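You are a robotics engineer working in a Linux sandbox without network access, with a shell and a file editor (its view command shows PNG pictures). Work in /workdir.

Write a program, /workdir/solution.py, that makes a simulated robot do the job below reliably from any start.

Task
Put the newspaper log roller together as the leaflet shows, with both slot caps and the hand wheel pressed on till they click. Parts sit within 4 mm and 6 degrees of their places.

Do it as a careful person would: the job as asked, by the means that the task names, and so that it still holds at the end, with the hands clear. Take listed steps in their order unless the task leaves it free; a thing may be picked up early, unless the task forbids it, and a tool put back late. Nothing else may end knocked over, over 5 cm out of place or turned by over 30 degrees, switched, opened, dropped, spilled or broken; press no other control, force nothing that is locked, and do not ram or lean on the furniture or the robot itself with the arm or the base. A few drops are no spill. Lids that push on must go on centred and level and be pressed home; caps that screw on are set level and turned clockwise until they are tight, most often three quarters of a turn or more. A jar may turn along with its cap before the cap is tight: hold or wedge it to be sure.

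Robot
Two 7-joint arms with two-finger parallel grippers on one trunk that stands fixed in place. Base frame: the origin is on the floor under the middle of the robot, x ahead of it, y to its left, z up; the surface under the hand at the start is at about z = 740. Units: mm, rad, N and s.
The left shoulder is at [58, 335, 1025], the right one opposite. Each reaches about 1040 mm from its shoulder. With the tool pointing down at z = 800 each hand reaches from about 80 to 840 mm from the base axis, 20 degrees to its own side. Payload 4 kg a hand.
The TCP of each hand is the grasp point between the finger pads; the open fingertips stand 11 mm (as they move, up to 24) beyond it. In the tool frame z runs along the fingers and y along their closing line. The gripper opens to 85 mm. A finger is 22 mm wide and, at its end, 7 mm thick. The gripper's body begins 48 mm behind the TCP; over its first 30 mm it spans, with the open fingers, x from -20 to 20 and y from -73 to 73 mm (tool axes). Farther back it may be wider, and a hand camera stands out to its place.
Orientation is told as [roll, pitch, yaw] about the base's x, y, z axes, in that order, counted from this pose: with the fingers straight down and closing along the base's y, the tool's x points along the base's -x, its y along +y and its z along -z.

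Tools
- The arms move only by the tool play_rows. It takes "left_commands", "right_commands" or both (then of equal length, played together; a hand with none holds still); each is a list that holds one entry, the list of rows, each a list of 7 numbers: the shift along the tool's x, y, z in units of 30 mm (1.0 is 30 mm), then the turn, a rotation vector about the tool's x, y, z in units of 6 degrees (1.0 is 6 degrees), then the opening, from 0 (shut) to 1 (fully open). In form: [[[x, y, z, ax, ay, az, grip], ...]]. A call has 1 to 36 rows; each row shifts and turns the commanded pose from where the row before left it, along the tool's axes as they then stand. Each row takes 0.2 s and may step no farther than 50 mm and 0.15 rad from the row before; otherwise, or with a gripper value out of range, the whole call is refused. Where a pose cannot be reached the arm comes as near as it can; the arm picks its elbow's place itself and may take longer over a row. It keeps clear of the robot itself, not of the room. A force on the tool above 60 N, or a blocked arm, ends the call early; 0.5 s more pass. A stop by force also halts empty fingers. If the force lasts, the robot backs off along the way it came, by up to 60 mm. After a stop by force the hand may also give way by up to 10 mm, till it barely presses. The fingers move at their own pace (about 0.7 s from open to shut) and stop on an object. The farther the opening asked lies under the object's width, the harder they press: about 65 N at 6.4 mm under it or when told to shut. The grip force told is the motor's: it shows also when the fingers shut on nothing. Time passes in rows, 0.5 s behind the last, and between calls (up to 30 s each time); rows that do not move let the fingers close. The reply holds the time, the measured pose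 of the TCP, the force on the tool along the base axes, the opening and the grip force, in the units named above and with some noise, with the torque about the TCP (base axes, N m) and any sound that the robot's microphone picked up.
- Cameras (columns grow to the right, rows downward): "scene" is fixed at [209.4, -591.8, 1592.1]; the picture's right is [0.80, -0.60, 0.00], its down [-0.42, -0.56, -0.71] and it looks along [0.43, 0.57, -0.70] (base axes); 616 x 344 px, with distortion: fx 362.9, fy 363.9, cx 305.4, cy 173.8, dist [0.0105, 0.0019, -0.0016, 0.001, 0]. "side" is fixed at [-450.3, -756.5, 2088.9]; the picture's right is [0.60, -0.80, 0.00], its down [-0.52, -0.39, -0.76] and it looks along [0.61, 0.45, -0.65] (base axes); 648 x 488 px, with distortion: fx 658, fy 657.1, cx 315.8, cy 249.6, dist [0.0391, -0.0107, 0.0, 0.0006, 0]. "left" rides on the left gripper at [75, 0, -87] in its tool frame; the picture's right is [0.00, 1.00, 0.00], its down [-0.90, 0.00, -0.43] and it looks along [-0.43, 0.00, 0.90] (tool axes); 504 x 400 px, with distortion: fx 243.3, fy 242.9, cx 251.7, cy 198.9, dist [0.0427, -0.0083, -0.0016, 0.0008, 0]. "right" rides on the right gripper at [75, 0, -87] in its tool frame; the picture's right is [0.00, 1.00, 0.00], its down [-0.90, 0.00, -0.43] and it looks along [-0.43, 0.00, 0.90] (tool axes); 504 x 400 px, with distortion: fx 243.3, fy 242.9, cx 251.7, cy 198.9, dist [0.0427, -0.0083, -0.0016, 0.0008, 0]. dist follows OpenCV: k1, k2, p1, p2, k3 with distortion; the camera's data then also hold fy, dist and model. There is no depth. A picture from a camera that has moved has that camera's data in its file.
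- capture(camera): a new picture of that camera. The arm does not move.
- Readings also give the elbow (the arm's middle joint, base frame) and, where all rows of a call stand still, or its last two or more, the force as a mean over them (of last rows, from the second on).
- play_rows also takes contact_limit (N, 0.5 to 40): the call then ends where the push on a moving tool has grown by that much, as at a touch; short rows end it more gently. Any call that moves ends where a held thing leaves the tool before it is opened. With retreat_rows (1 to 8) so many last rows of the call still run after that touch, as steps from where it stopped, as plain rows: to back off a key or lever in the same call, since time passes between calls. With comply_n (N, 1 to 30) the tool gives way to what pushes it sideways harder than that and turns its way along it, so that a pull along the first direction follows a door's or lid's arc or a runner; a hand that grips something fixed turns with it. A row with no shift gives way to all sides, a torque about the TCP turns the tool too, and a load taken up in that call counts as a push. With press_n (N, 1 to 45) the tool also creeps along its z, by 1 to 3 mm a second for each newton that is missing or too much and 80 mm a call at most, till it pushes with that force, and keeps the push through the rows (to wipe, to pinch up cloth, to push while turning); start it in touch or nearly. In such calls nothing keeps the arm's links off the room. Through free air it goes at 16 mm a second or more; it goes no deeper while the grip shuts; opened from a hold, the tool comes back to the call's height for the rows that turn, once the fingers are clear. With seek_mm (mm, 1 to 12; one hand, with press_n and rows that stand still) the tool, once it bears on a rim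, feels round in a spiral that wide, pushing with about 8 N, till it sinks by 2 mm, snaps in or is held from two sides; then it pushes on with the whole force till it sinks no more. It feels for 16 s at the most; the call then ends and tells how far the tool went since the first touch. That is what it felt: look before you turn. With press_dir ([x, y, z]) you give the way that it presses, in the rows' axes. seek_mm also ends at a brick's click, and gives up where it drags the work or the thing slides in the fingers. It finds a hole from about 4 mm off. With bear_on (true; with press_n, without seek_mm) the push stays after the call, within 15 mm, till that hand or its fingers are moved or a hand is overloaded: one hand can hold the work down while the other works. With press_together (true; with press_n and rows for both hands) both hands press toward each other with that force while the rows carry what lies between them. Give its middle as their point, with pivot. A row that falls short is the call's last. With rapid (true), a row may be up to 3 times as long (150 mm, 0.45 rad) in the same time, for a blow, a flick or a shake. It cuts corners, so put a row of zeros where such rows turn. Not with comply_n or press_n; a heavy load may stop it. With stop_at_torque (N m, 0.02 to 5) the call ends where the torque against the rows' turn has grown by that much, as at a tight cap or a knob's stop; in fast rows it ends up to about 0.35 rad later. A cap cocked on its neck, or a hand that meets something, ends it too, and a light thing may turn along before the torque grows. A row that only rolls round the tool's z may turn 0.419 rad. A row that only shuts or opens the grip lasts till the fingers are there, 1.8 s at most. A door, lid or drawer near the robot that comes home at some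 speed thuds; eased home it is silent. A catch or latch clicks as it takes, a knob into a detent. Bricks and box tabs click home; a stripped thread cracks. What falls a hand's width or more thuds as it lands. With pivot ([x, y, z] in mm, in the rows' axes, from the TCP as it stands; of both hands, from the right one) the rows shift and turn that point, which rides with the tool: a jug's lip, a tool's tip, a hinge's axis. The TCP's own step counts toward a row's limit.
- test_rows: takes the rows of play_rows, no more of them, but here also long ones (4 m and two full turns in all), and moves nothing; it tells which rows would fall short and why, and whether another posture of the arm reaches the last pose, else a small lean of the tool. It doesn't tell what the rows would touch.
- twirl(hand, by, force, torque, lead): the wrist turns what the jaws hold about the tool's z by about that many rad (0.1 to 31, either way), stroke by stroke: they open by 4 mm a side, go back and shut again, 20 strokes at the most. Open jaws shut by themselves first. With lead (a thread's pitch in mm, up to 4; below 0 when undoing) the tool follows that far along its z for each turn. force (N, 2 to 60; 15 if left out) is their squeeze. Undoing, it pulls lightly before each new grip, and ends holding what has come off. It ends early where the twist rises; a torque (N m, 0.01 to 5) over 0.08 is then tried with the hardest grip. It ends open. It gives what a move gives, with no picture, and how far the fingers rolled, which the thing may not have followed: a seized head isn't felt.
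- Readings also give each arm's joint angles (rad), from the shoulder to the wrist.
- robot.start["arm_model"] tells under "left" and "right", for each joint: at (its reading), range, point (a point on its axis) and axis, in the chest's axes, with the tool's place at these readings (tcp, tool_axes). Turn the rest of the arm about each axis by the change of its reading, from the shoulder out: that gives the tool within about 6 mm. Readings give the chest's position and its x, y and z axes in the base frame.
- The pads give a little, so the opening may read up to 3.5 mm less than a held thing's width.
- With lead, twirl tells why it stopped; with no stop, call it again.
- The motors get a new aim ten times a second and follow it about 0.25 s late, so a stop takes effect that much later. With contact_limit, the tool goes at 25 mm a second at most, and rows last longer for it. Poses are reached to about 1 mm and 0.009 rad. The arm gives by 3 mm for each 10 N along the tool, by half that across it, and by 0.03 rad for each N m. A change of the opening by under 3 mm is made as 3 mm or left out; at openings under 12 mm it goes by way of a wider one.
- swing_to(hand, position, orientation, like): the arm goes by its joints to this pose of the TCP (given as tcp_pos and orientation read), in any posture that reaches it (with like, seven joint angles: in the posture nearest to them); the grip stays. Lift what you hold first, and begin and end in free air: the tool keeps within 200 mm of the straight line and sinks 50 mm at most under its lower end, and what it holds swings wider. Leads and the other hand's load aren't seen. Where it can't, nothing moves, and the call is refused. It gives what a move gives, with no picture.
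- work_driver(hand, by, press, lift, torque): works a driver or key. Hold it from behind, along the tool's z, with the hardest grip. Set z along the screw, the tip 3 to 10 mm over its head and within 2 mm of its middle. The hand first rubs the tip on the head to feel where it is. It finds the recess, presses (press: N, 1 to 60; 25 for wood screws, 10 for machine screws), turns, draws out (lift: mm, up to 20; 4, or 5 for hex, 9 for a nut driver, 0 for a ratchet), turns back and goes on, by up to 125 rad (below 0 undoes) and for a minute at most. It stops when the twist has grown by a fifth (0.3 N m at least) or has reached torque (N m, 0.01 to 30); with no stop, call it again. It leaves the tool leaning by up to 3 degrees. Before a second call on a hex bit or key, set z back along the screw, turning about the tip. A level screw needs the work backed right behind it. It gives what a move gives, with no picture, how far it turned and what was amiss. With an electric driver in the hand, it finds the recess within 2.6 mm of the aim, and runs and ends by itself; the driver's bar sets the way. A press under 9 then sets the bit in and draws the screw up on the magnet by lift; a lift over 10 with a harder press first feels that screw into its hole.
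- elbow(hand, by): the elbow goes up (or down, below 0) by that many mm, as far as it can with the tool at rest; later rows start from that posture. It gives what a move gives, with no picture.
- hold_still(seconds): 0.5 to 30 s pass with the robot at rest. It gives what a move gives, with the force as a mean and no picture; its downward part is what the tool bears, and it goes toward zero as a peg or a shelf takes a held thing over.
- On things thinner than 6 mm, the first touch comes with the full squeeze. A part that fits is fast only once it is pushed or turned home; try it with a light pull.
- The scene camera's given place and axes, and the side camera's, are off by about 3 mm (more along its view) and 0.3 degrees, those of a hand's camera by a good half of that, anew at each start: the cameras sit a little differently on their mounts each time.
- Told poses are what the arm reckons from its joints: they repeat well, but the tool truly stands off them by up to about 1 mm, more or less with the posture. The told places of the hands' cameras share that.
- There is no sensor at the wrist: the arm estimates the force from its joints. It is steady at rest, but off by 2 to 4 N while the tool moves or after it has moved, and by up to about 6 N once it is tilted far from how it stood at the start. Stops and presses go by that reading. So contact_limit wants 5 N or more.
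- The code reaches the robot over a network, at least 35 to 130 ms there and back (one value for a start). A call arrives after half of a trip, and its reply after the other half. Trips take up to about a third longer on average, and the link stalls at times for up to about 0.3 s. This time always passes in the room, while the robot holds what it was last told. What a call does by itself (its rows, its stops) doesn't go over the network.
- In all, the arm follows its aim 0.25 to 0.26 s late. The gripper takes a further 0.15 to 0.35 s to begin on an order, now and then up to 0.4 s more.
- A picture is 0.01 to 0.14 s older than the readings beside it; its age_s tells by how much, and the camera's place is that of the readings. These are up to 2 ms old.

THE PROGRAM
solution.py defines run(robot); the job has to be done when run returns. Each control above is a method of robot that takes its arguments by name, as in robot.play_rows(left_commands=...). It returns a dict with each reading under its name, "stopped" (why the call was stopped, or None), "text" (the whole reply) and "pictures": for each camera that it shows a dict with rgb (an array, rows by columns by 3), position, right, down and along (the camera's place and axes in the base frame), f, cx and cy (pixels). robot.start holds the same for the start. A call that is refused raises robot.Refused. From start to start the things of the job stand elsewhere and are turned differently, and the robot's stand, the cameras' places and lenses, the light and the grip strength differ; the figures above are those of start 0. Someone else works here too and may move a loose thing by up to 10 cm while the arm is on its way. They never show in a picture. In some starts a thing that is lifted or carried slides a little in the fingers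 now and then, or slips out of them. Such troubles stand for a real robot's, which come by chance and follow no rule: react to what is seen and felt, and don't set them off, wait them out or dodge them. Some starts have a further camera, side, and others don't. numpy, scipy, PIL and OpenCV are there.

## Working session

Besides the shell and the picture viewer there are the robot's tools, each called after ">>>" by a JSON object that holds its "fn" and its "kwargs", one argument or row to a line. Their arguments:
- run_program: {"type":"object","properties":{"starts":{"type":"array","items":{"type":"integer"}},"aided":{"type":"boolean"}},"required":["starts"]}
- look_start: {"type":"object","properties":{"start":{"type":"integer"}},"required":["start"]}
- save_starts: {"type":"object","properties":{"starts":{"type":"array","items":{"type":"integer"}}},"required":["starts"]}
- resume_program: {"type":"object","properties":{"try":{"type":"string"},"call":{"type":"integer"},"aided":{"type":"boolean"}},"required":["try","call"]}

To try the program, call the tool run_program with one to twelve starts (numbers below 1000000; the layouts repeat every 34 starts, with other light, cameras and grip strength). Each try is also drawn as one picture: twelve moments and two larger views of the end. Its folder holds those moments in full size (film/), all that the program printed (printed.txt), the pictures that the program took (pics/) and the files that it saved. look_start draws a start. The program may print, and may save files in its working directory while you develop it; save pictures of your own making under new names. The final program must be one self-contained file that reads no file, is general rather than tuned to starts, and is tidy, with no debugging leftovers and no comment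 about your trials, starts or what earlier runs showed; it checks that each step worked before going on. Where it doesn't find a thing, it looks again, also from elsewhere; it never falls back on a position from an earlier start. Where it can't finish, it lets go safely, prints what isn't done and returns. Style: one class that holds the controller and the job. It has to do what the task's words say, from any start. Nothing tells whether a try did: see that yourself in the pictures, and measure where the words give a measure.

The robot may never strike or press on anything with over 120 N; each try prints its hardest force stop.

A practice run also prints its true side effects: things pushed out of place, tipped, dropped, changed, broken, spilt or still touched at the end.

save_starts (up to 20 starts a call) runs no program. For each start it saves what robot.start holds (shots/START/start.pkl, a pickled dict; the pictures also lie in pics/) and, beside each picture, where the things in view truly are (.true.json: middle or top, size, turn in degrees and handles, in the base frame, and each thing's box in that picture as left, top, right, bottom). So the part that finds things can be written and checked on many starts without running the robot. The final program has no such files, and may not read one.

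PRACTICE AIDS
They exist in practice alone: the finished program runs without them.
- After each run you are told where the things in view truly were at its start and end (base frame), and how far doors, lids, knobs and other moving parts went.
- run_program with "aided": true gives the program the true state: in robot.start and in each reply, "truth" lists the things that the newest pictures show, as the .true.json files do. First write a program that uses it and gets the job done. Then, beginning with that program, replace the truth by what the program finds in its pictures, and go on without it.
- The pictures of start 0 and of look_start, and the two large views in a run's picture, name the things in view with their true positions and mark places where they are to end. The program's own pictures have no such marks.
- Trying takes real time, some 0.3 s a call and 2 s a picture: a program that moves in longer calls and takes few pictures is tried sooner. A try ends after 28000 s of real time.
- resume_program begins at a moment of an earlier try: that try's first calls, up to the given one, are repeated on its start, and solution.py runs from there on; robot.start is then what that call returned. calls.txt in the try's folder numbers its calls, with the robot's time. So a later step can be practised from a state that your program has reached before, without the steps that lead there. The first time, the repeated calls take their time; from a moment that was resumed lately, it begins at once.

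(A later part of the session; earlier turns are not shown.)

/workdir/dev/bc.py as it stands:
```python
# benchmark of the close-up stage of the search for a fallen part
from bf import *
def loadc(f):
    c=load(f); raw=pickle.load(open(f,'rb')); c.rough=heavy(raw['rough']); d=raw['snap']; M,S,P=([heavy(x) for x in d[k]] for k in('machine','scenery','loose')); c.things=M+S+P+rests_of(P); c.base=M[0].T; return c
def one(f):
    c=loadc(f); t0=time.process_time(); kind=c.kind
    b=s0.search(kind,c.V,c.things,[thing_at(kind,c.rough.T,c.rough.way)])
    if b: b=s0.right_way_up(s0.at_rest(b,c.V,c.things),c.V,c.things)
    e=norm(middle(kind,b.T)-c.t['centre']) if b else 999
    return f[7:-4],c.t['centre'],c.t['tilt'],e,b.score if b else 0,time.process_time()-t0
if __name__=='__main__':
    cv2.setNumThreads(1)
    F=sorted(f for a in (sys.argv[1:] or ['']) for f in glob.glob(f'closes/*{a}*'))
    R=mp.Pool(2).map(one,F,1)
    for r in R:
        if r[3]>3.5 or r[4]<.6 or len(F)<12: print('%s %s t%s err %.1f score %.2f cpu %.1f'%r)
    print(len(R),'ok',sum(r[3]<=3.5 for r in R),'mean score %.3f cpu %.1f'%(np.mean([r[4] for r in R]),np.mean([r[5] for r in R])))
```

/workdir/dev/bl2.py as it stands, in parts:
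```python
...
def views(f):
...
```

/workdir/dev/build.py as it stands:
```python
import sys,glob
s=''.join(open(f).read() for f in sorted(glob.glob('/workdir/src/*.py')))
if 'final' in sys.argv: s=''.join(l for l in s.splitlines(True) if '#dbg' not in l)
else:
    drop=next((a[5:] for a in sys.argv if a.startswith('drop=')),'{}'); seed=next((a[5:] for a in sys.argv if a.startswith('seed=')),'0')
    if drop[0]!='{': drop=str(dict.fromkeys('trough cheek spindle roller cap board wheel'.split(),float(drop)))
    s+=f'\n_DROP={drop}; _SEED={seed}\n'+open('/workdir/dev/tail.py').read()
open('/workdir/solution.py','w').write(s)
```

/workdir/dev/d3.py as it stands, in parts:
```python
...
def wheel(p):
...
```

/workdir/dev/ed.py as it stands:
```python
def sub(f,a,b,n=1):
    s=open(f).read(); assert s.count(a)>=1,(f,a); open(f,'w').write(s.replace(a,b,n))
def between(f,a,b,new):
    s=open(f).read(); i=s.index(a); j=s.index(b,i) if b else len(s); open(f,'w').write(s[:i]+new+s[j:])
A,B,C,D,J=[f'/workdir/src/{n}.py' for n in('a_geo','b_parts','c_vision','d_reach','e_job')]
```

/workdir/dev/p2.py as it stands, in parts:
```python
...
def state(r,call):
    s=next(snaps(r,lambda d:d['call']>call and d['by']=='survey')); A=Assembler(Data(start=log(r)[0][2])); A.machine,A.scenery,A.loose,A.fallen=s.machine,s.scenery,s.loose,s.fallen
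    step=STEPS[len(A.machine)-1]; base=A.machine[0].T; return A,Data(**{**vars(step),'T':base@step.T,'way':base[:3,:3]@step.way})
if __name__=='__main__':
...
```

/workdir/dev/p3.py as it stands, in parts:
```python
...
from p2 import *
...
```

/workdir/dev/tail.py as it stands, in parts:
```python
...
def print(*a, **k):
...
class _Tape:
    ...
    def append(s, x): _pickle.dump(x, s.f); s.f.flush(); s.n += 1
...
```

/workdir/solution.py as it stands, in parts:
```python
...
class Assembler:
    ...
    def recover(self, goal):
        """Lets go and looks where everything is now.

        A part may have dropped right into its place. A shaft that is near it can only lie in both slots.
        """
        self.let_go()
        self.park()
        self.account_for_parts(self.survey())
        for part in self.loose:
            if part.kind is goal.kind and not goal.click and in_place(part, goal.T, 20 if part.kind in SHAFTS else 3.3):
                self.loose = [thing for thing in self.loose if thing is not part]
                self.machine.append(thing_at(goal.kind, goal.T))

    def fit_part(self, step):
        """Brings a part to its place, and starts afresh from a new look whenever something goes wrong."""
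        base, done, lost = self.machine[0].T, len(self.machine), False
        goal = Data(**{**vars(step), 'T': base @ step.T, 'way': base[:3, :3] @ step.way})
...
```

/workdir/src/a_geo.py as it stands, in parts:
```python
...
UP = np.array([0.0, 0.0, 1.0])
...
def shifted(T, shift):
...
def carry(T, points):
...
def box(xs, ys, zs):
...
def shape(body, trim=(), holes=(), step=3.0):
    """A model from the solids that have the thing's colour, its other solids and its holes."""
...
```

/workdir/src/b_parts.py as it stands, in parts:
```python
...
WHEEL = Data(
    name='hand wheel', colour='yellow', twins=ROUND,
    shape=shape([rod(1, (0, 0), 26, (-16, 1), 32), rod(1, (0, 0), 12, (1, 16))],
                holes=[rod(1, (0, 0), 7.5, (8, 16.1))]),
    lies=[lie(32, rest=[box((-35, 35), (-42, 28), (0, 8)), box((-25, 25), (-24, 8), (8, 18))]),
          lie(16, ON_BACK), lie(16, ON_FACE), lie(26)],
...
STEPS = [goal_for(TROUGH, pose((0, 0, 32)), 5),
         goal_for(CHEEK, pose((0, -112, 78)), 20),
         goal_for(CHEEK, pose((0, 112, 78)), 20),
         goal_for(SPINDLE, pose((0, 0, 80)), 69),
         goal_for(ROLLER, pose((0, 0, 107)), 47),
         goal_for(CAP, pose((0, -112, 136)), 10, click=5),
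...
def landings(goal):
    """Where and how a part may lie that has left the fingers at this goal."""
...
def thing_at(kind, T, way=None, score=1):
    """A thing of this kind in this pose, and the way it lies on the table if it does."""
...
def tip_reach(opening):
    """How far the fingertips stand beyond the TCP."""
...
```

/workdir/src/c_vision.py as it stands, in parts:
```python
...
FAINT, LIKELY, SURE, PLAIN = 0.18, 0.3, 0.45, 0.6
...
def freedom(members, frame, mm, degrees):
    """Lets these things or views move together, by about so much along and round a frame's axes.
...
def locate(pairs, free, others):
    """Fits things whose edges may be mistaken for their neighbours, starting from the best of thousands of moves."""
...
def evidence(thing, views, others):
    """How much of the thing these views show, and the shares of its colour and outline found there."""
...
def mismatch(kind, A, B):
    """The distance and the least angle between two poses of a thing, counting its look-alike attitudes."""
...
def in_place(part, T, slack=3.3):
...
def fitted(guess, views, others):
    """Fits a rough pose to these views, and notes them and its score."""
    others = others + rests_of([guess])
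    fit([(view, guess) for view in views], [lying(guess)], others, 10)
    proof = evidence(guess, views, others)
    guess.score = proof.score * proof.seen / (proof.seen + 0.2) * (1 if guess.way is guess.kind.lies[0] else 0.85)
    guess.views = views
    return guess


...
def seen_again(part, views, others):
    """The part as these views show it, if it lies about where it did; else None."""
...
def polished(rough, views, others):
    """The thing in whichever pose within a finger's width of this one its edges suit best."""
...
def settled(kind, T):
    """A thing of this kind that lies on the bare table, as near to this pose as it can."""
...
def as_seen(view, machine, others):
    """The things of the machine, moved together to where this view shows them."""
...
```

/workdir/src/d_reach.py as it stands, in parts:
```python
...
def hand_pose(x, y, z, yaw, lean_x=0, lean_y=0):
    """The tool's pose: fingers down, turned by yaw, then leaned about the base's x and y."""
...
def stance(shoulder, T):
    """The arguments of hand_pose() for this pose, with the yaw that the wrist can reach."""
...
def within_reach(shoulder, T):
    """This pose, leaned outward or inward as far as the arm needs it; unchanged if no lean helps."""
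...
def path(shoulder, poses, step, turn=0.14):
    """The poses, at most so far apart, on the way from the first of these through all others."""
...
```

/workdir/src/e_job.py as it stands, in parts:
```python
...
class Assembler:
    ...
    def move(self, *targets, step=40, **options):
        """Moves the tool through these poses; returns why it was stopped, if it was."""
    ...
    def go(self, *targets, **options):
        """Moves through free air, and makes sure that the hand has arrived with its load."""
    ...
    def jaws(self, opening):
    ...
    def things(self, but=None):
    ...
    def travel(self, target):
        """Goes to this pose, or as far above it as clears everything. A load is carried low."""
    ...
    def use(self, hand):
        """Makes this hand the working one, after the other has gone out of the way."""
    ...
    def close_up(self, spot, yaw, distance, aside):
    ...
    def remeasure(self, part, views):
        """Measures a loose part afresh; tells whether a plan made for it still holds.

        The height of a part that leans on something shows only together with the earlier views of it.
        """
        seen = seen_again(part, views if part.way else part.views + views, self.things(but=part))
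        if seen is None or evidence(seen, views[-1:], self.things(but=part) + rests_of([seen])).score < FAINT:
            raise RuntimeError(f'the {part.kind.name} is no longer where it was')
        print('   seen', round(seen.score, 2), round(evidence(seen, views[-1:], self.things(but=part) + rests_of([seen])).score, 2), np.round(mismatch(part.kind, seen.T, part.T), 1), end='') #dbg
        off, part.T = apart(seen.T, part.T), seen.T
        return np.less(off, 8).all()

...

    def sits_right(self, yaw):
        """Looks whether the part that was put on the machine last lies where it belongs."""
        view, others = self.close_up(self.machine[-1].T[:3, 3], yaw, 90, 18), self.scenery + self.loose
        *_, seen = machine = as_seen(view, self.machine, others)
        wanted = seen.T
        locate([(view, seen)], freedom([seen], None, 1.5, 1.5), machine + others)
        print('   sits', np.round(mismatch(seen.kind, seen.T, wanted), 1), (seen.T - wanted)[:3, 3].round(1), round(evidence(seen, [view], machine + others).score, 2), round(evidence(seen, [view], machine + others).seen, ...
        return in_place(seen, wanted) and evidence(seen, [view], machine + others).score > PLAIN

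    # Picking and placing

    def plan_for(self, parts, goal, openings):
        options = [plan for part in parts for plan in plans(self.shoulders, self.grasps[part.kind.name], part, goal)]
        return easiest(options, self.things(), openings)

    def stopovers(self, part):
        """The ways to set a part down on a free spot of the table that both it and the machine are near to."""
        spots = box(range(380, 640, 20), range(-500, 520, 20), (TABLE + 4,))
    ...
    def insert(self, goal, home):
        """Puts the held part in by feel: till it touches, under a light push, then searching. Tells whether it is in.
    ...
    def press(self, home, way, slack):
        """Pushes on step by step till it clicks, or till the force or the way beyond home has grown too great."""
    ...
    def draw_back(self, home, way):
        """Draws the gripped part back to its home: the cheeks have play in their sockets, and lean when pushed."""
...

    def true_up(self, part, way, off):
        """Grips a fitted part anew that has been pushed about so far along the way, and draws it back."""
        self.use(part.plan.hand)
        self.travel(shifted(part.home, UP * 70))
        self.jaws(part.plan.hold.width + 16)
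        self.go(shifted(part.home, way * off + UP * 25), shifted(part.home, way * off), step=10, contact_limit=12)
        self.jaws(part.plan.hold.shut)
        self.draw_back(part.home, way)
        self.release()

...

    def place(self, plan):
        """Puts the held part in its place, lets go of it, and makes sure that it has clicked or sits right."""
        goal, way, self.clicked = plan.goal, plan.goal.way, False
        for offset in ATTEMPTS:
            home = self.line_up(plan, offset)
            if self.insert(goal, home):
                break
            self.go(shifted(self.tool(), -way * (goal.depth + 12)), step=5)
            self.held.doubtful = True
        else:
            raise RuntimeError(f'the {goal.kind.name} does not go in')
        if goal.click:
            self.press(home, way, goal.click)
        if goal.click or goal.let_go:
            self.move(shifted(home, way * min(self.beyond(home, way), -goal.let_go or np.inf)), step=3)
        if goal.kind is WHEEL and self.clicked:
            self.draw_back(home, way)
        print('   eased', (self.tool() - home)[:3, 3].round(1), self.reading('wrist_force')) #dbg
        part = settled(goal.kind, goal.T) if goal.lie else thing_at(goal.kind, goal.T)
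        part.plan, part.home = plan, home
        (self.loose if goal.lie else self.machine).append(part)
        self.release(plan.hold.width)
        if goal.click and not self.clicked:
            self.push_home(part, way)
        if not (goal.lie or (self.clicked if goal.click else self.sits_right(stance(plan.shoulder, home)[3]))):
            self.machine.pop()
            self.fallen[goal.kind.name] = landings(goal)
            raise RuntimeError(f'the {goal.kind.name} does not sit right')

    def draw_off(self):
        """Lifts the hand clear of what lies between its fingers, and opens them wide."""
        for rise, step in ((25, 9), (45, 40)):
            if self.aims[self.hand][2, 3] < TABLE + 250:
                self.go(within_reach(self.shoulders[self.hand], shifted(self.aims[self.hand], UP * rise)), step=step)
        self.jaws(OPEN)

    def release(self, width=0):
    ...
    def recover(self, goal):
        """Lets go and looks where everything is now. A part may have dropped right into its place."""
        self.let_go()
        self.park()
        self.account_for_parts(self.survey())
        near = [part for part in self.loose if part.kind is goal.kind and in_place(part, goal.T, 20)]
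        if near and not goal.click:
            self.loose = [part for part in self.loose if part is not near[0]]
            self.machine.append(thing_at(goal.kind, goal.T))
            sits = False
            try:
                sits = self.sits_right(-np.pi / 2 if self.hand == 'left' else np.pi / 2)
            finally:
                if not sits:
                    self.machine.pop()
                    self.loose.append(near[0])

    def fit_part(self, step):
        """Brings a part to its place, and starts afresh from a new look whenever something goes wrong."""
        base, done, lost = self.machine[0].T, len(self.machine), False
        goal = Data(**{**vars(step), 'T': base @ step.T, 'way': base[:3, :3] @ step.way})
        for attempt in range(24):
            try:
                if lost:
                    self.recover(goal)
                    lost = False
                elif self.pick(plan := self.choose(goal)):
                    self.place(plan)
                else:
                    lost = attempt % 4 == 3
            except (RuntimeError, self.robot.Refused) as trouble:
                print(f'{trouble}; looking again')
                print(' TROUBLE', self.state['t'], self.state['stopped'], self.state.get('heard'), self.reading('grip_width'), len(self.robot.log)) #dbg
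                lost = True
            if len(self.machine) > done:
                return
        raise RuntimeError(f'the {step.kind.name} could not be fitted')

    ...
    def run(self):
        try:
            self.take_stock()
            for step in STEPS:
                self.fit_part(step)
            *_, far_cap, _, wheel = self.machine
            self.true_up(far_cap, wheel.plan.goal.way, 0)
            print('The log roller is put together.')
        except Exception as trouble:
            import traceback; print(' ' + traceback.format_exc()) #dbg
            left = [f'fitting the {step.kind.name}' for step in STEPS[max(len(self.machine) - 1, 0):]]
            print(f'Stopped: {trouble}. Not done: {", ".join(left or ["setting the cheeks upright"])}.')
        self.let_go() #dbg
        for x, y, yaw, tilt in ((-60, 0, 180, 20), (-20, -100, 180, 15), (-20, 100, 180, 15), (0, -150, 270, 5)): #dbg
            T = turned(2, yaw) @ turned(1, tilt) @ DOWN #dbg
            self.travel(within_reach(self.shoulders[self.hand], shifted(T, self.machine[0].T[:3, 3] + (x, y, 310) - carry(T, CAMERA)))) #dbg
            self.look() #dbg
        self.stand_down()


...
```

```bash
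cd /workdir && python3 - <<'E'
import sys; sys.path.insert(0,'dev')
from ed import *
between(J,"    def sits_right(","    # Picking and placing",'''    def sits_right(self, goal, others, yaw):
        """Looks whether the part lies where it belongs."""
        view = self.close_up(goal.T[:3, 3], yaw, 90, 18)
        *_, seen = machine = as_seen(view, self.machine + [thing_at(goal.kind, goal.T)], others)
        wanted = seen.T
        locate([(view, seen)], freedom([seen], None, 1.5, 1.5), machine + others)
        print('   sits', np.round(mismatch(seen.kind, seen.T, wanted), 1), (seen.T - wanted)[:3, 3].round(1), round(evidence(seen, [view], machine + others).score, 2), round(evidence(seen, [view], machine + others).seen, 2)) #dbg
        return in_place(seen, wanted) and evidence(seen, [view], machine + others).score > PLAIN

    def accept(self, part, goal, yaw):
        """Counts a loose part as fitted if it has clicked or is seen to sit right; tells whether it is."""
        loose = [thing for thing in self.loose if thing is not part]
        if good := self.clicked if goal.click else self.sits_right(goal, self.scenery + loose, yaw):
            self.machine, self.loose = self.machine + [thing_at(goal.kind, goal.T)], loose
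        return good

''')
between(J,"    def true_up(","    def place(",'''    def true_up(self, goal, way, off):
        """Grips the part at this goal anew, which has been pushed about so far along the way, and draws it back."""
        self.use(goal.plan.hand)
        self.travel(shifted(goal.home, UP * 70))
        self.jaws(goal.plan.hold.width + 16)
        self.go(shifted(goal.home, way * off + UP * 25), shifted(goal.home, way * off), step=10, contact_limit=12)
        self.jaws(goal.plan.hold.shut)
        self.draw_back(goal.home, way)
        self.release()

    def push_home(self, goal):
        """Presses a part that slides in the grip home with the shut fingertips, on the middle of its back."""
        shoulder, middle, way = self.shoulders[self.hand], goal.T[:3, 3], goal.way
        back = middle + way * ((carry(goal.T, np.vstack(goal.kind.shape.body)) - middle) @ way).min()
        tool = hand_pose(*back + UP * 25, stance(shoulder, goal.home)[3], *0.3 * np.cross(way, UP)[:2])
        tool = within_reach(shoulder, tool)
        tips = carry(tool, box((-9, 9), (-7, 7), (tip_reach(0),)))
        tool = shifted(tool, back - tips[tips @ way > (tips @ way).max() - 1.5].mean(0))
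        self.jaws(0)
        self.travel(shifted(tool, UP * 60 - way * 15))
        self.go(shifted(tool, -way * 15), step=10, contact_limit=12)
        self.move(shifted(tool, way * 10), step=3, contact_limit=8)
        self.press(tool, way, 12)
        self.move(shifted(tool, -way * 15), step=5)
        self.draw_off()
        if goal.kind is WHEEL and self.clicked:
            self.true_up(goal, way, 3.5)

''')
between(J,"        part = settled(goal.kind, goal.T) if goal.lie","    def draw_off(",'''        goal.plan, goal.home = plan, home
        self.loose.append(part := settled(goal.kind, goal.T) if goal.lie else thing_at(goal.kind, goal.T))
        self.release(plan.hold.width)
        if goal.click and not self.clicked:
            self.push_home(goal)
        if not (goal.lie or self.accept(part, goal, stance(plan.shoulder, home)[3])):
            self.loose.pop()
            self.fallen[goal.kind.name] = landings(goal)
            raise RuntimeError(f'the {goal.kind.name} does not sit right')

''')
between(J,"        near = [part for part in self.loose if part.kind is goal.kind and in_place","        for attempt in range(24):",'''        for part in self.loose:
            if part.kind is goal.kind and in_place(part, goal.T, 20):
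                self.accept(part, goal, np.pi / 2 if self.hand == 'left' else -np.pi / 2)

    def fit_part(self, goal):
        """Brings a part to its place, and starts afresh from a new look whenever something goes wrong."""
        done, lost, self.clicked = len(self.machine), False, False
''')
sub(J,"raise RuntimeError(f'the {step.kind.name} could not be fitted')","raise RuntimeError(f'the {goal.kind.name} could not be fitted')")
sub(J,'''            for step in STEPS:
                self.fit_part(step)
            *_, far_cap, _, wheel = self.machine
            self.true_up(far_cap, wheel.plan.goal.way, 0)
''','''            base = self.machine[0].T
            goals = [Data(**{**vars(step), 'T': base @ step.T, 'way': base[:3, :3] @ step.way}) for step in STEPS]
            for goal in goals:
                self.fit_part(goal)
            *_, far_cap, _, wheel = goals
            self.true_up(far_cap, wheel.way, 0)
''')
sub('dev/p2.py',"; return A,Data","; return A,Data")
E
awk 'length>120 && !/#dbg/ {print FILENAME": "FNR}' src/*.py; python3 dev/build.py; time python3 dev/bc.py cap board trough; time python3 dev/bf.py 029 03
```

```text
024_start22_432_cap [627.0, 322.0, 749.0] t90 err 1.1 score 0.58 cpu 3.0
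024_start22_477_cap [636.0, 186.0, 749.0] t90 err 2.1 score 0.55 cpu 9.1
025_start19_369_board [654.0, 512.0, 746.0] t0 err 3.0 score 0.58 cpu 3.6
025_start21_117_trough [641.0, -4.0, 778.0] t0 err 4.7 score 0.69 cpu 14.3
025_start21_64_trough [644.0, -4.0, 778.0] t0 err 5.2 score 0.70 cpu 10.4
025_start22_292_cap [468.0, 31.0, 749.0] t90 err 1.0 score 0.52 cpu 3.8
025_start22_368_cap [629.0, 198.0, 749.0] t90 err 1.7 score 0.53 cpu 4.4
025_start22_438_board [483.0, 170.0, 746.0] t0 err 2.5 score 0.54 cpu 8.2
025_start22_63_trough [664.0, 192.0, 754.0] t0 err 3.5 score 0.70 cpu 7.4
027_start39_306_cap [587.0, -70.0, 758.0] t27 err 10.4 score 0.65 cpu 5.9
031_start115_228_board [646.0, -55.0, 776.0] t90 err 4.1 score 0.61 cpu 9.4
53 ok 48 mean score 0.743 cpu 4.0
030_start112_3_board [650.0, 0.0, 776.0] t90 err 37 score 0.34 cpu 12.1
030_start112_4_board [650.0, 0.0, 776.0] t90 err 31 score 0.39 cpu 11.0
030_start112_5_board [650.0, 0.0, 776.0] t90 err 22 score 0.31 cpu 10.7
030_start113_3_board [596.0, 52.0, 776.0] t90 err 34 score 0.46 cpu 13.1
030_start113_4_board [596.0, 52.0, 776.0] t90 err 28 score 0.41 cpu 12.6
030_start113_5_board [596.0, 52.0, 776.0] t90 err 46 score 0.38 cpu 11.8
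030_start114_3_board [599.0, 0.0, 776.0] t90 err 31 score 0.27 cpu 9.4
030_start114_4_board [599.0, 0.0, 776.0] t90 err 27 score 0.47 cpu 7.6
030_start114_5_board [599.0, 0.0, 776.0] t90 err 29 score 0.29 cpu 14.6
32 ok 23 cpu 13.8
real	1m50.527s
user	3m37.406s
sys	0m1.249s

real	3m46.838s
user	7m28.079s
sys	0m1.152s
```

```bash
cd /workdir && python3 - <<'E'
import sys; sys.path.insert(0,'dev')
from ed import *
sub(C,'''"""Fits a rough pose to these views, and notes them and its score."""''','''"""Fits a rough pose to these views and notes its score; a thing that leans on something keeps the views."""''')
sub(C,"    guess.views = views\n","    guess.views = [] if guess.way else views\n")
sub(J,"seen_again(part, views if part.way else part.views + views, self.things(but=part))","seen_again(part, part.views + views, self.things(but=part))")
E
python3 dev/build.py; awk 'length>120 && !/#dbg/ {print FILENAME": "FNR}' src/*.py; cat dev/ev.py
```

```text
# end state of aided runs: error of each part from its place
import sys,glob,pickle,numpy as np,re
PL=[('water trough',(0,0,32)),('side cheek',(0,-112,78)),('side cheek',(0,112,78)),('winding spindle',(0,-14,80)),('pressure roller',(0,0,107)),('slot cap',(0,-112,136)),('slot cap',(0,112,136)),('feed board',(-60,0,69)),('hand wheel',(0,-151,80))]
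for r in sorted((r for a in sys.argv[1:] for r in glob.glob(f'runs/{a}*')),key=lambda r:(r[:8],int(r.split('start')[1]))):
    try: L=pickle.load(open(r+'/log.pkl','rb')); S=tape(r+'/snap.pkl')
    except Exception as e: print(r,e); continue
    p=S[-1]['machine'][0]['T'][:3,3]; b=np.array([round((p[0]-640)/50)*50+640,round(p[1]/50)*50,740.])
    tr=[t for s in S[-4:] for t in L[s['call']][2].get('truth') or []]
    out=[]; worst=0
    for n,pl in PL:
        c=[t for t in tr if t['name']==n]
        if not c: out.append(n[-5:]+' ?'); continue
        t=min(c,key=lambda t:np.linalg.norm(t['centre']-b-pl)); e=t['centre']-b-pl; worst=max(worst,np.linalg.norm(e))
        if np.linalg.norm(e)>1.1 or t['tilt']>2 and n not in('winding spindle','pressure roller','hand wheel'): out.append(f"{n.split()[1]} {e.astype(int).tolist()}"+(f" t{t['tilt']}" if t['tilt']>1 else ''))
    T=open(r+'/trace.txt').read(); t=[x[2]['t'] for x in L if 't' in x[2]][-1]
    print(r[5:],f't={t:.0f} worst={worst:.1f}',*out,'| seeks',T.count('sought'),'pushes',T.count('pushed'),'troubles',T.count('TROUBLE'),'STOPPED' if 'Stopped' in T else '')
```

>>> {"fn": "run_program", "kwargs": {
  "starts": [103,116,117,118,119,120,121,122],
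  "aided": true
}}

```text
start 103: the program ran to its end; ended at 711 s after 368 calls; force stops 0; side effects: none; picture: runs/032_start103/film.png
truly, at the start (base frame, mm): side cheek middle [741.0, 420.0, 808.0], turned -104.0 degrees; side cheek middle [729.0, 370.0, 808.0], turned -104.0 degrees; water trough middle [453.0, 8.0, 754.0], turned 52.0 degrees; feed board middle [806.0, 249.0, 746.0], turned 175.0 degrees; winding spindle middle [552.0, -230.0, 759.0], turned -92.0 degrees; pressure roller middle [537.0, -286.0, 764.0], turned -92.0 degrees; slot cap middle [483.0, 204.0, 748.0], turned -160.0 degrees; slot cap middle [505.0, 328.0, 748.0], turned -169.0 degrees; hand wheel middle [655.0, -387.0, 772.0], turned -29.0 degrees; shaft rest middle [538.0, -258.0, 752.0], turned -92.0 degrees; cheek holder middle [735.0, 395.0, 753.0], turned -104.0 degrees
truly, at the end (base frame, mm): side cheek middle [640.0, 112.0, 818.0], turned -90.0 degrees; side cheek middle [640.0, -112.0, 818.0], turned -90.0 degrees; water trough middle [640.0, 1.0, 772.0], turned 90.0 degrees; feed board middle [580.0, 0.0, 809.0], turned 90.0 degrees; winding spindle middle [640.0, -14.0, 820.0], turned -180.0 degrees; pressure roller middle [640.0, -1.0, 846.0], turned 0.0 degrees; slot cap middle [640.0, -112.0, 876.0], turned 90.0 degrees; slot cap middle [640.0, 113.0, 876.0], turned -90.0 degrees; hand wheel middle [640.0, -151.0, 820.0], turned 0.0 degrees; wheel rest middle [652.0, -393.0, 749.0], turned -119.0 degrees
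the pressure roller has left the fingers; looking again
the feed board has left the fingers; looking again
The log roller is put together.
cpu 83.1 calls 369 pictures 93 MB 277

start 116: the program ran to its end; ended at 689 s after 359 calls; force stops 0; side effects: none; picture: runs/032_start116/film.png
truly, at the start (base frame, mm): side cheek middle [811.0, 423.0, 808.0], turned -84.0 degrees; side cheek middle [816.0, 371.0, 808.0], turned -84.0 degrees; water trough middle [575.0, 223.0, 754.0], turned 179.0 degrees; feed board middle [510.0, 507.0, 746.0], turned -8.0 degrees; winding spindle middle [615.0, -220.0, 759.0], turned -102.0 degrees; pressure roller middle [591.0, -272.0, 764.0], turned -102.0 degrees; slot cap middle [758.0, 159.0, 748.0], turned 142.0 degrees; slot cap middle [616.0, 351.0, 748.0], turned 11.0 degrees; hand wheel middle [617.0, -416.0, 772.0], turned -10.0 degrees; shaft rest middle [597.0, -244.0, 752.0], turned -102.0 degrees
truly, at the end (base frame, mm): side cheek middle [640.0, 112.0, 818.0], turned -90.0 degrees; side cheek middle [640.0, -112.0, 818.0], turned -90.0 degrees; water trough middle [641.0, -1.0, 772.0], turned 90.0 degrees; feed board middle [580.0, 0.0, 809.0], turned -90.0 degrees; winding spindle middle [640.0, -14.0, 820.0], turned -180.0 degrees; pressure roller middle [640.0, -1.0, 846.0], turned 0.0 degrees; slot cap middle [640.0, -112.0, 876.0], turned 90.0 degrees; slot cap middle [640.0, 112.0, 876.0], turned 90.0 degrees; hand wheel middle [640.0, -151.0, 820.0], turned 0.0 degrees; wheel rest middle [617.0, -423.0, 749.0], turned -100.0 degrees
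the pressure roller has left the fingers; looking again
the feed board has left the fingers; looking again
The log roller is put together.
cpu 74.8 calls 360 pictures 92 MB 278

start 117: the program ran to its end; ended at 484 s after 258 calls; force stops 0; side effects: none; picture: runs/032_start117/film.png
truly, at the start (base frame, mm): side cheek middle [729.0, 466.0, 808.0], turned -90.0 degrees; side cheek middle [729.0, 414.0, 808.0], turned -90.0 degrees; water trough middle [852.0, 394.0, 754.0], turned -85.0 degrees; feed board middle [679.0, 316.0, 746.0], turned -26.0 degrees; winding spindle middle [684.0, -155.0, 759.0], turned -81.0 degrees; pressure roller middle [679.0, -212.0, 764.0], turned -81.0 degrees; slot cap middle [594.0, 449.0, 748.0], turned 58.0 degrees; slot cap middle [559.0, 521.0, 748.0], turned -112.0 degrees; hand wheel middle [590.0, -342.0, 772.0], turned -18.0 degrees; shaft rest middle [675.0, -184.0, 752.0], turned -81.0 degrees; wheel rest middle [587.0, -349.0, 749.0], turned -108.0 degrees
truly, at the end (base frame, mm): side cheek middle [690.0, 162.0, 818.0], turned -90.0 degrees; side cheek middle [690.0, -62.0, 818.0], turned -90.0 degrees; water trough middle [690.0, 49.0, 772.0], turned -90.0 degrees; feed board middle [630.0, 50.0, 809.0], turned -90.0 degrees; winding spindle middle [690.0, 36.0, 820.0], turned 180.0 degrees; pressure roller middle [690.0, 49.0, 846.0], turned 0.0 degrees; slot cap middle [690.0, -62.0, 876.0], turned 90.0 degrees; slot cap middle [690.0, 162.0, 876.0], turned -90.0 degrees; hand wheel middle [690.0, -101.0, 820.0], turned 0.0 degrees; wheel rest middle [588.0, -349.0, 749.0], turned -108.0 degrees
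The log roller is put together.
cpu 50.4 calls 259 pictures 59 MB 249

start 118: the program ran to its end; ended at 451 s after 252 calls; force stops 0; side effects: none; picture: runs/032_start118/film.png
truly, at the start (base frame, mm): side cheek middle [560.0, 458.0, 808.0], turned -60.0 degrees; side cheek middle [586.0, 413.0, 808.0], turned -60.0 degrees; water trough middle [649.0, 205.0, 754.0], turned -5.0 degrees; feed board middle [412.0, 218.0, 746.0], turned 102.0 degrees; winding spindle middle [691.0, -246.0, 759.0], turned -90.0 degrees; pressure roller middle [678.0, -302.0, 764.0], turned -90.0 degrees; slot cap middle [639.0, 293.0, 748.0], turned -69.0 degrees; slot cap middle [797.0, 101.0, 748.0], turned -167.0 degrees; hand wheel middle [627.0, -394.0, 772.0], turned -3.0 degrees; cheek holder middle [573.0, 435.0, 753.0], turned -60.0 degrees; shaft rest middle [678.0, -274.0, 752.0], turned -90.0 degrees; wheel rest middle [627.0, -401.0, 749.0], turned -92.0 degrees
truly, at the end (base frame, mm): side cheek middle [640.0, 112.0, 818.0], turned -90.0 degrees; side cheek middle [640.0, -112.0, 818.0], turned -90.0 degrees; water trough middle [640.0, 1.0, 772.0], turned -90.0 degrees; feed board middle [580.0, 1.0, 809.0], turned 90.0 degrees; winding spindle middle [640.0, -14.0, 820.0], turned 180.0 degrees; pressure roller middle [640.0, 0.0, 846.0], turned 0.0 degrees; slot cap middle [640.0, -112.0, 876.0], turned -90.0 degrees; slot cap middle [640.0, 113.0, 876.0], turned -90.0 degrees; hand wheel middle [640.0, -151.0, 820.0], turned 0.0 degrees; cheek holder middle [573.0, 435.0, 753.0], turned -60.0 degrees; wheel rest middle [626.0, -401.0, 749.0], turned -92.0 degrees
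The log roller is put together.
cpu 52.4 calls 253 pictures 59 MB 241

start 119: the program ran to its end; ended at 556 s after 301 calls; force stops 0; side effects: none; picture: runs/032_start119/film.png
truly, at the start (base frame, mm): side cheek middle [555.0, 449.0, 808.0], turned -67.0 degrees; side cheek middle [575.0, 401.0, 808.0], turned -67.0 degrees; water trough middle [756.0, 158.0, 754.0], turned 93.0 degrees; feed board middle [451.0, 284.0, 746.0], turned 22.0 degrees; winding spindle middle [609.0, -220.0, 759.0], turned -97.0 degrees; pressure roller middle [589.0, -274.0, 764.0], turned -97.0 degrees; slot cap middle [476.0, -8.0, 748.0], turned 135.0 degrees; slot cap middle [821.0, 293.0, 748.0], turned -128.0 degrees; hand wheel middle [701.0, -385.0, 772.0], turned 0.0 degrees; shaft rest middle [592.0, -246.0, 752.0], turned -97.0 degrees; cheek holder middle [565.0, 425.0, 753.0], turned -67.0 degrees; wheel rest middle [701.0, -392.0, 749.0], turned -90.0 degrees
truly, at the end (base frame, mm): side cheek middle [640.0, 112.0, 818.0], turned -90.0 degrees; side cheek middle [640.0, -112.0, 818.0], turned -90.0 degrees; water trough middle [640.0, 0.0, 772.0], turned 90.0 degrees; feed board middle [580.0, 1.0, 809.0], turned -90.0 degrees; winding spindle middle [640.0, -14.0, 820.0], turned 180.0 degrees; pressure roller middle [639.0, 0.0, 846.0], turned 0.0 degrees; slot cap middle [640.0, -112.0, 876.0], turned 90.0 degrees; slot cap middle [640.0, 112.0, 876.0], turned -90.0 degrees; hand wheel middle [639.0, -151.0, 820.0], turned 0.0 degrees; cheek holder middle [565.0, 425.0, 753.0], turned -67.0 degrees
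the feed board has left the fingers; looking again
The log roller is put together.
cpu 49.6 calls 302 pictures 72 MB 241

start 120: the program ran to its end; ended at 536 s after 300 calls; force stops 0; side effects: none; picture: runs/032_start120/film.png
truly, at the start (base frame, mm): side cheek middle [610.0, 353.0, 808.0], turned -71.0 degrees; side cheek middle [627.0, 304.0, 808.0], turned -71.0 degrees; water trough middle [413.0, -49.0, 754.0], turned 115.0 degrees; feed board middle [429.0, 191.0, 746.0], turned 108.0 degrees; winding spindle middle [652.0, -324.0, 759.0], turned -94.0 degrees; pressure roller middle [635.0, -379.0, 764.0], turned -94.0 degrees; slot cap middle [777.0, 286.0, 748.0], turned -38.0 degrees; slot cap middle [721.0, 101.0, 748.0], turned -81.0 degrees; hand wheel middle [550.0, -469.0, 772.0], turned 36.0 degrees; cheek holder middle [619.0, 328.0, 753.0], turned -71.0 degrees; shaft rest middle [637.0, -351.0, 752.0], turned -94.0 degrees
truly, at the end (base frame, mm): side cheek middle [640.0, 12.0, 818.0], turned -90.0 degrees; side cheek middle [640.0, -212.0, 818.0], turned -90.0 degrees; water trough middle [640.0, -100.0, 772.0], turned 90.0 degrees; feed board middle [580.0, -100.0, 809.0], turned 90.0 degrees; winding spindle middle [640.0, -114.0, 820.0], turned -180.0 degrees; pressure roller middle [640.0, -100.0, 846.0], turned 0.0 degrees; slot cap middle [640.0, 12.0, 876.0], turned -90.0 degrees; slot cap middle [640.0, -212.0, 876.0], turned -90.0 degrees; hand wheel middle [640.0, -251.0, 820.0], turned 0.0 degrees; wheel rest middle [554.0, -474.0, 749.0], turned -54.0 degrees
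the water trough is no longer where it was; looking again
The log roller is put together.
cpu 50.6 calls 301 pictures 72 MB 247

start 121: the program ran to its end; ended at 464 s after 251 calls; force stops 0; side effects: none; picture: runs/032_start121/film.png
truly, at the start (base frame, mm): side cheek middle [703.0, 412.0, 808.0], turned -84.0 degrees; side cheek middle [708.0, 361.0, 808.0], turned -84.0 degrees; water trough middle [590.0, 184.0, 754.0], turned 28.0 degrees; feed board middle [656.0, 524.0, 746.0], turned 157.0 degrees; winding spindle middle [693.0, -198.0, 759.0], turned -93.0 degrees; pressure roller middle [677.0, -253.0, 764.0], turned -93.0 degrees; slot cap middle [452.0, 348.0, 748.0], turned 64.0 degrees; slot cap middle [759.0, 278.0, 748.0], turned 161.0 degrees; hand wheel middle [805.0, -375.0, 772.0], turned 7.0 degrees; shaft rest middle [678.0, -225.0, 752.0], turned -93.0 degrees
truly, at the end (base frame, mm): side cheek middle [690.0, 112.0, 818.0], turned -90.0 degrees; side cheek middle [690.0, -112.0, 818.0], turned -90.0 degrees; water trough middle [690.0, 0.0, 772.0], turned -90.0 degrees; feed board middle [630.0, 0.0, 809.0], turned 90.0 degrees; winding spindle middle [690.0, -14.0, 820.0], turned -180.0 degrees; pressure roller middle [690.0, -1.0, 846.0], turned 0.0 degrees; slot cap middle [690.0, 112.0, 876.0], turned 90.0 degrees; slot cap middle [690.0, -112.0, 876.0], turned 90.0 degrees; hand wheel middle [690.0, -151.0, 820.0], turned -180.0 degrees
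The log roller is put together.
cpu 48.4 calls 252 pictures 56 MB 254

start 122: the program ran to its end; ended at 487 s after 264 calls; force stops 0; side effects: none; picture: runs/032_start122/film.png
truly, at the start (base frame, mm): side cheek middle [835.0, 456.0, 808.0], turned -111.0 degrees; side cheek middle [817.0, 408.0, 808.0], turned -111.0 degrees; water trough middle [421.0, 115.0, 754.0], turned 49.0 degrees; feed board middle [455.0, 489.0, 746.0], turned 54.0 degrees; winding spindle middle [588.0, -157.0, 759.0], turned -80.0 degrees; pressure roller middle [585.0, -215.0, 764.0], turned -80.0 degrees; slot cap middle [584.0, 257.0, 748.0], turned -135.0 degrees; slot cap middle [457.0, 248.0, 748.0], turned -178.0 degrees; hand wheel middle [561.0, -352.0, 772.0], turned -23.0 degrees; shaft rest middle [580.0, -187.0, 752.0], turned -80.0 degrees; cheek holder middle [826.0, 432.0, 753.0], turned -111.0 degrees
truly, at the end (base frame, mm): side cheek middle [640.0, 162.0, 818.0], turned -90.0 degrees; side cheek middle [640.0, -62.0, 818.0], turned -90.0 degrees; water trough middle [641.0, 51.0, 772.0], turned 90.0 degrees; feed board middle [580.0, 50.0, 809.0], turned -90.0 degrees; winding spindle middle [640.0, 36.0, 820.0], turned 180.0 degrees; pressure roller middle [640.0, 49.0, 847.0], turned 0.0 degrees; slot cap middle [640.0, 162.0, 876.0], turned -90.0 degrees; slot cap middle [640.0, -62.0, 876.0], turned 90.0 degrees; hand wheel middle [639.0, -101.0, 820.0], turned 0.0 degrees; wheel rest middle [558.0, -359.0, 749.0], turned -113.0 degrees
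The log roller is put together.
cpu 51.6 calls 265 pictures 58 MB 245
```

```bash
cd /workdir && cp -r src /tmp/src_v8 && sed -i "s/^import sys,glob,pickle,numpy as np,re/import sys,glob,pickle,numpy as np,re; sys.path.insert(0,'dev'); from logs import tape/; s#L=pickle.load(open(r+'/log.pkl','rb'))#L=tape(r+'/log.pkl')#" dev/ev.py && python3 dev/ev.py 032
```

```text
032_start103 t=711 worst=1.4 roller [0, -1, -1] t90 | seeks 1 pushes 2 troubles 2 
032_start116 t=689 worst=1.4 trough [1, -1, 0] roller [0, -1, -1] t90 | seeks 0 pushes 2 troubles 2 
032_start117 t=484 worst=1.4 roller [0, -1, -1] t90 | seeks 1 pushes 1 troubles 0 
032_start118 t=451 worst=1.0 | seeks 1 pushes 1 troubles 0 
032_start119 t=556 worst=1.4 roller [-1, 0, -1] t90 board [0, 1, 0] t180 | seeks 1 pushes 2 troubles 1 
032_start120 t=536 worst=1.0 | seeks 0 pushes 1 troubles 1 
032_start121 t=464 worst=1.4 roller [0, -1, -1] t90 | seeks 0 pushes 0 troubles 0 
032_start122 t=487 worst=1.4 trough [1, 1, 0] | seeks 0 pushes 1 troubles 0 
```

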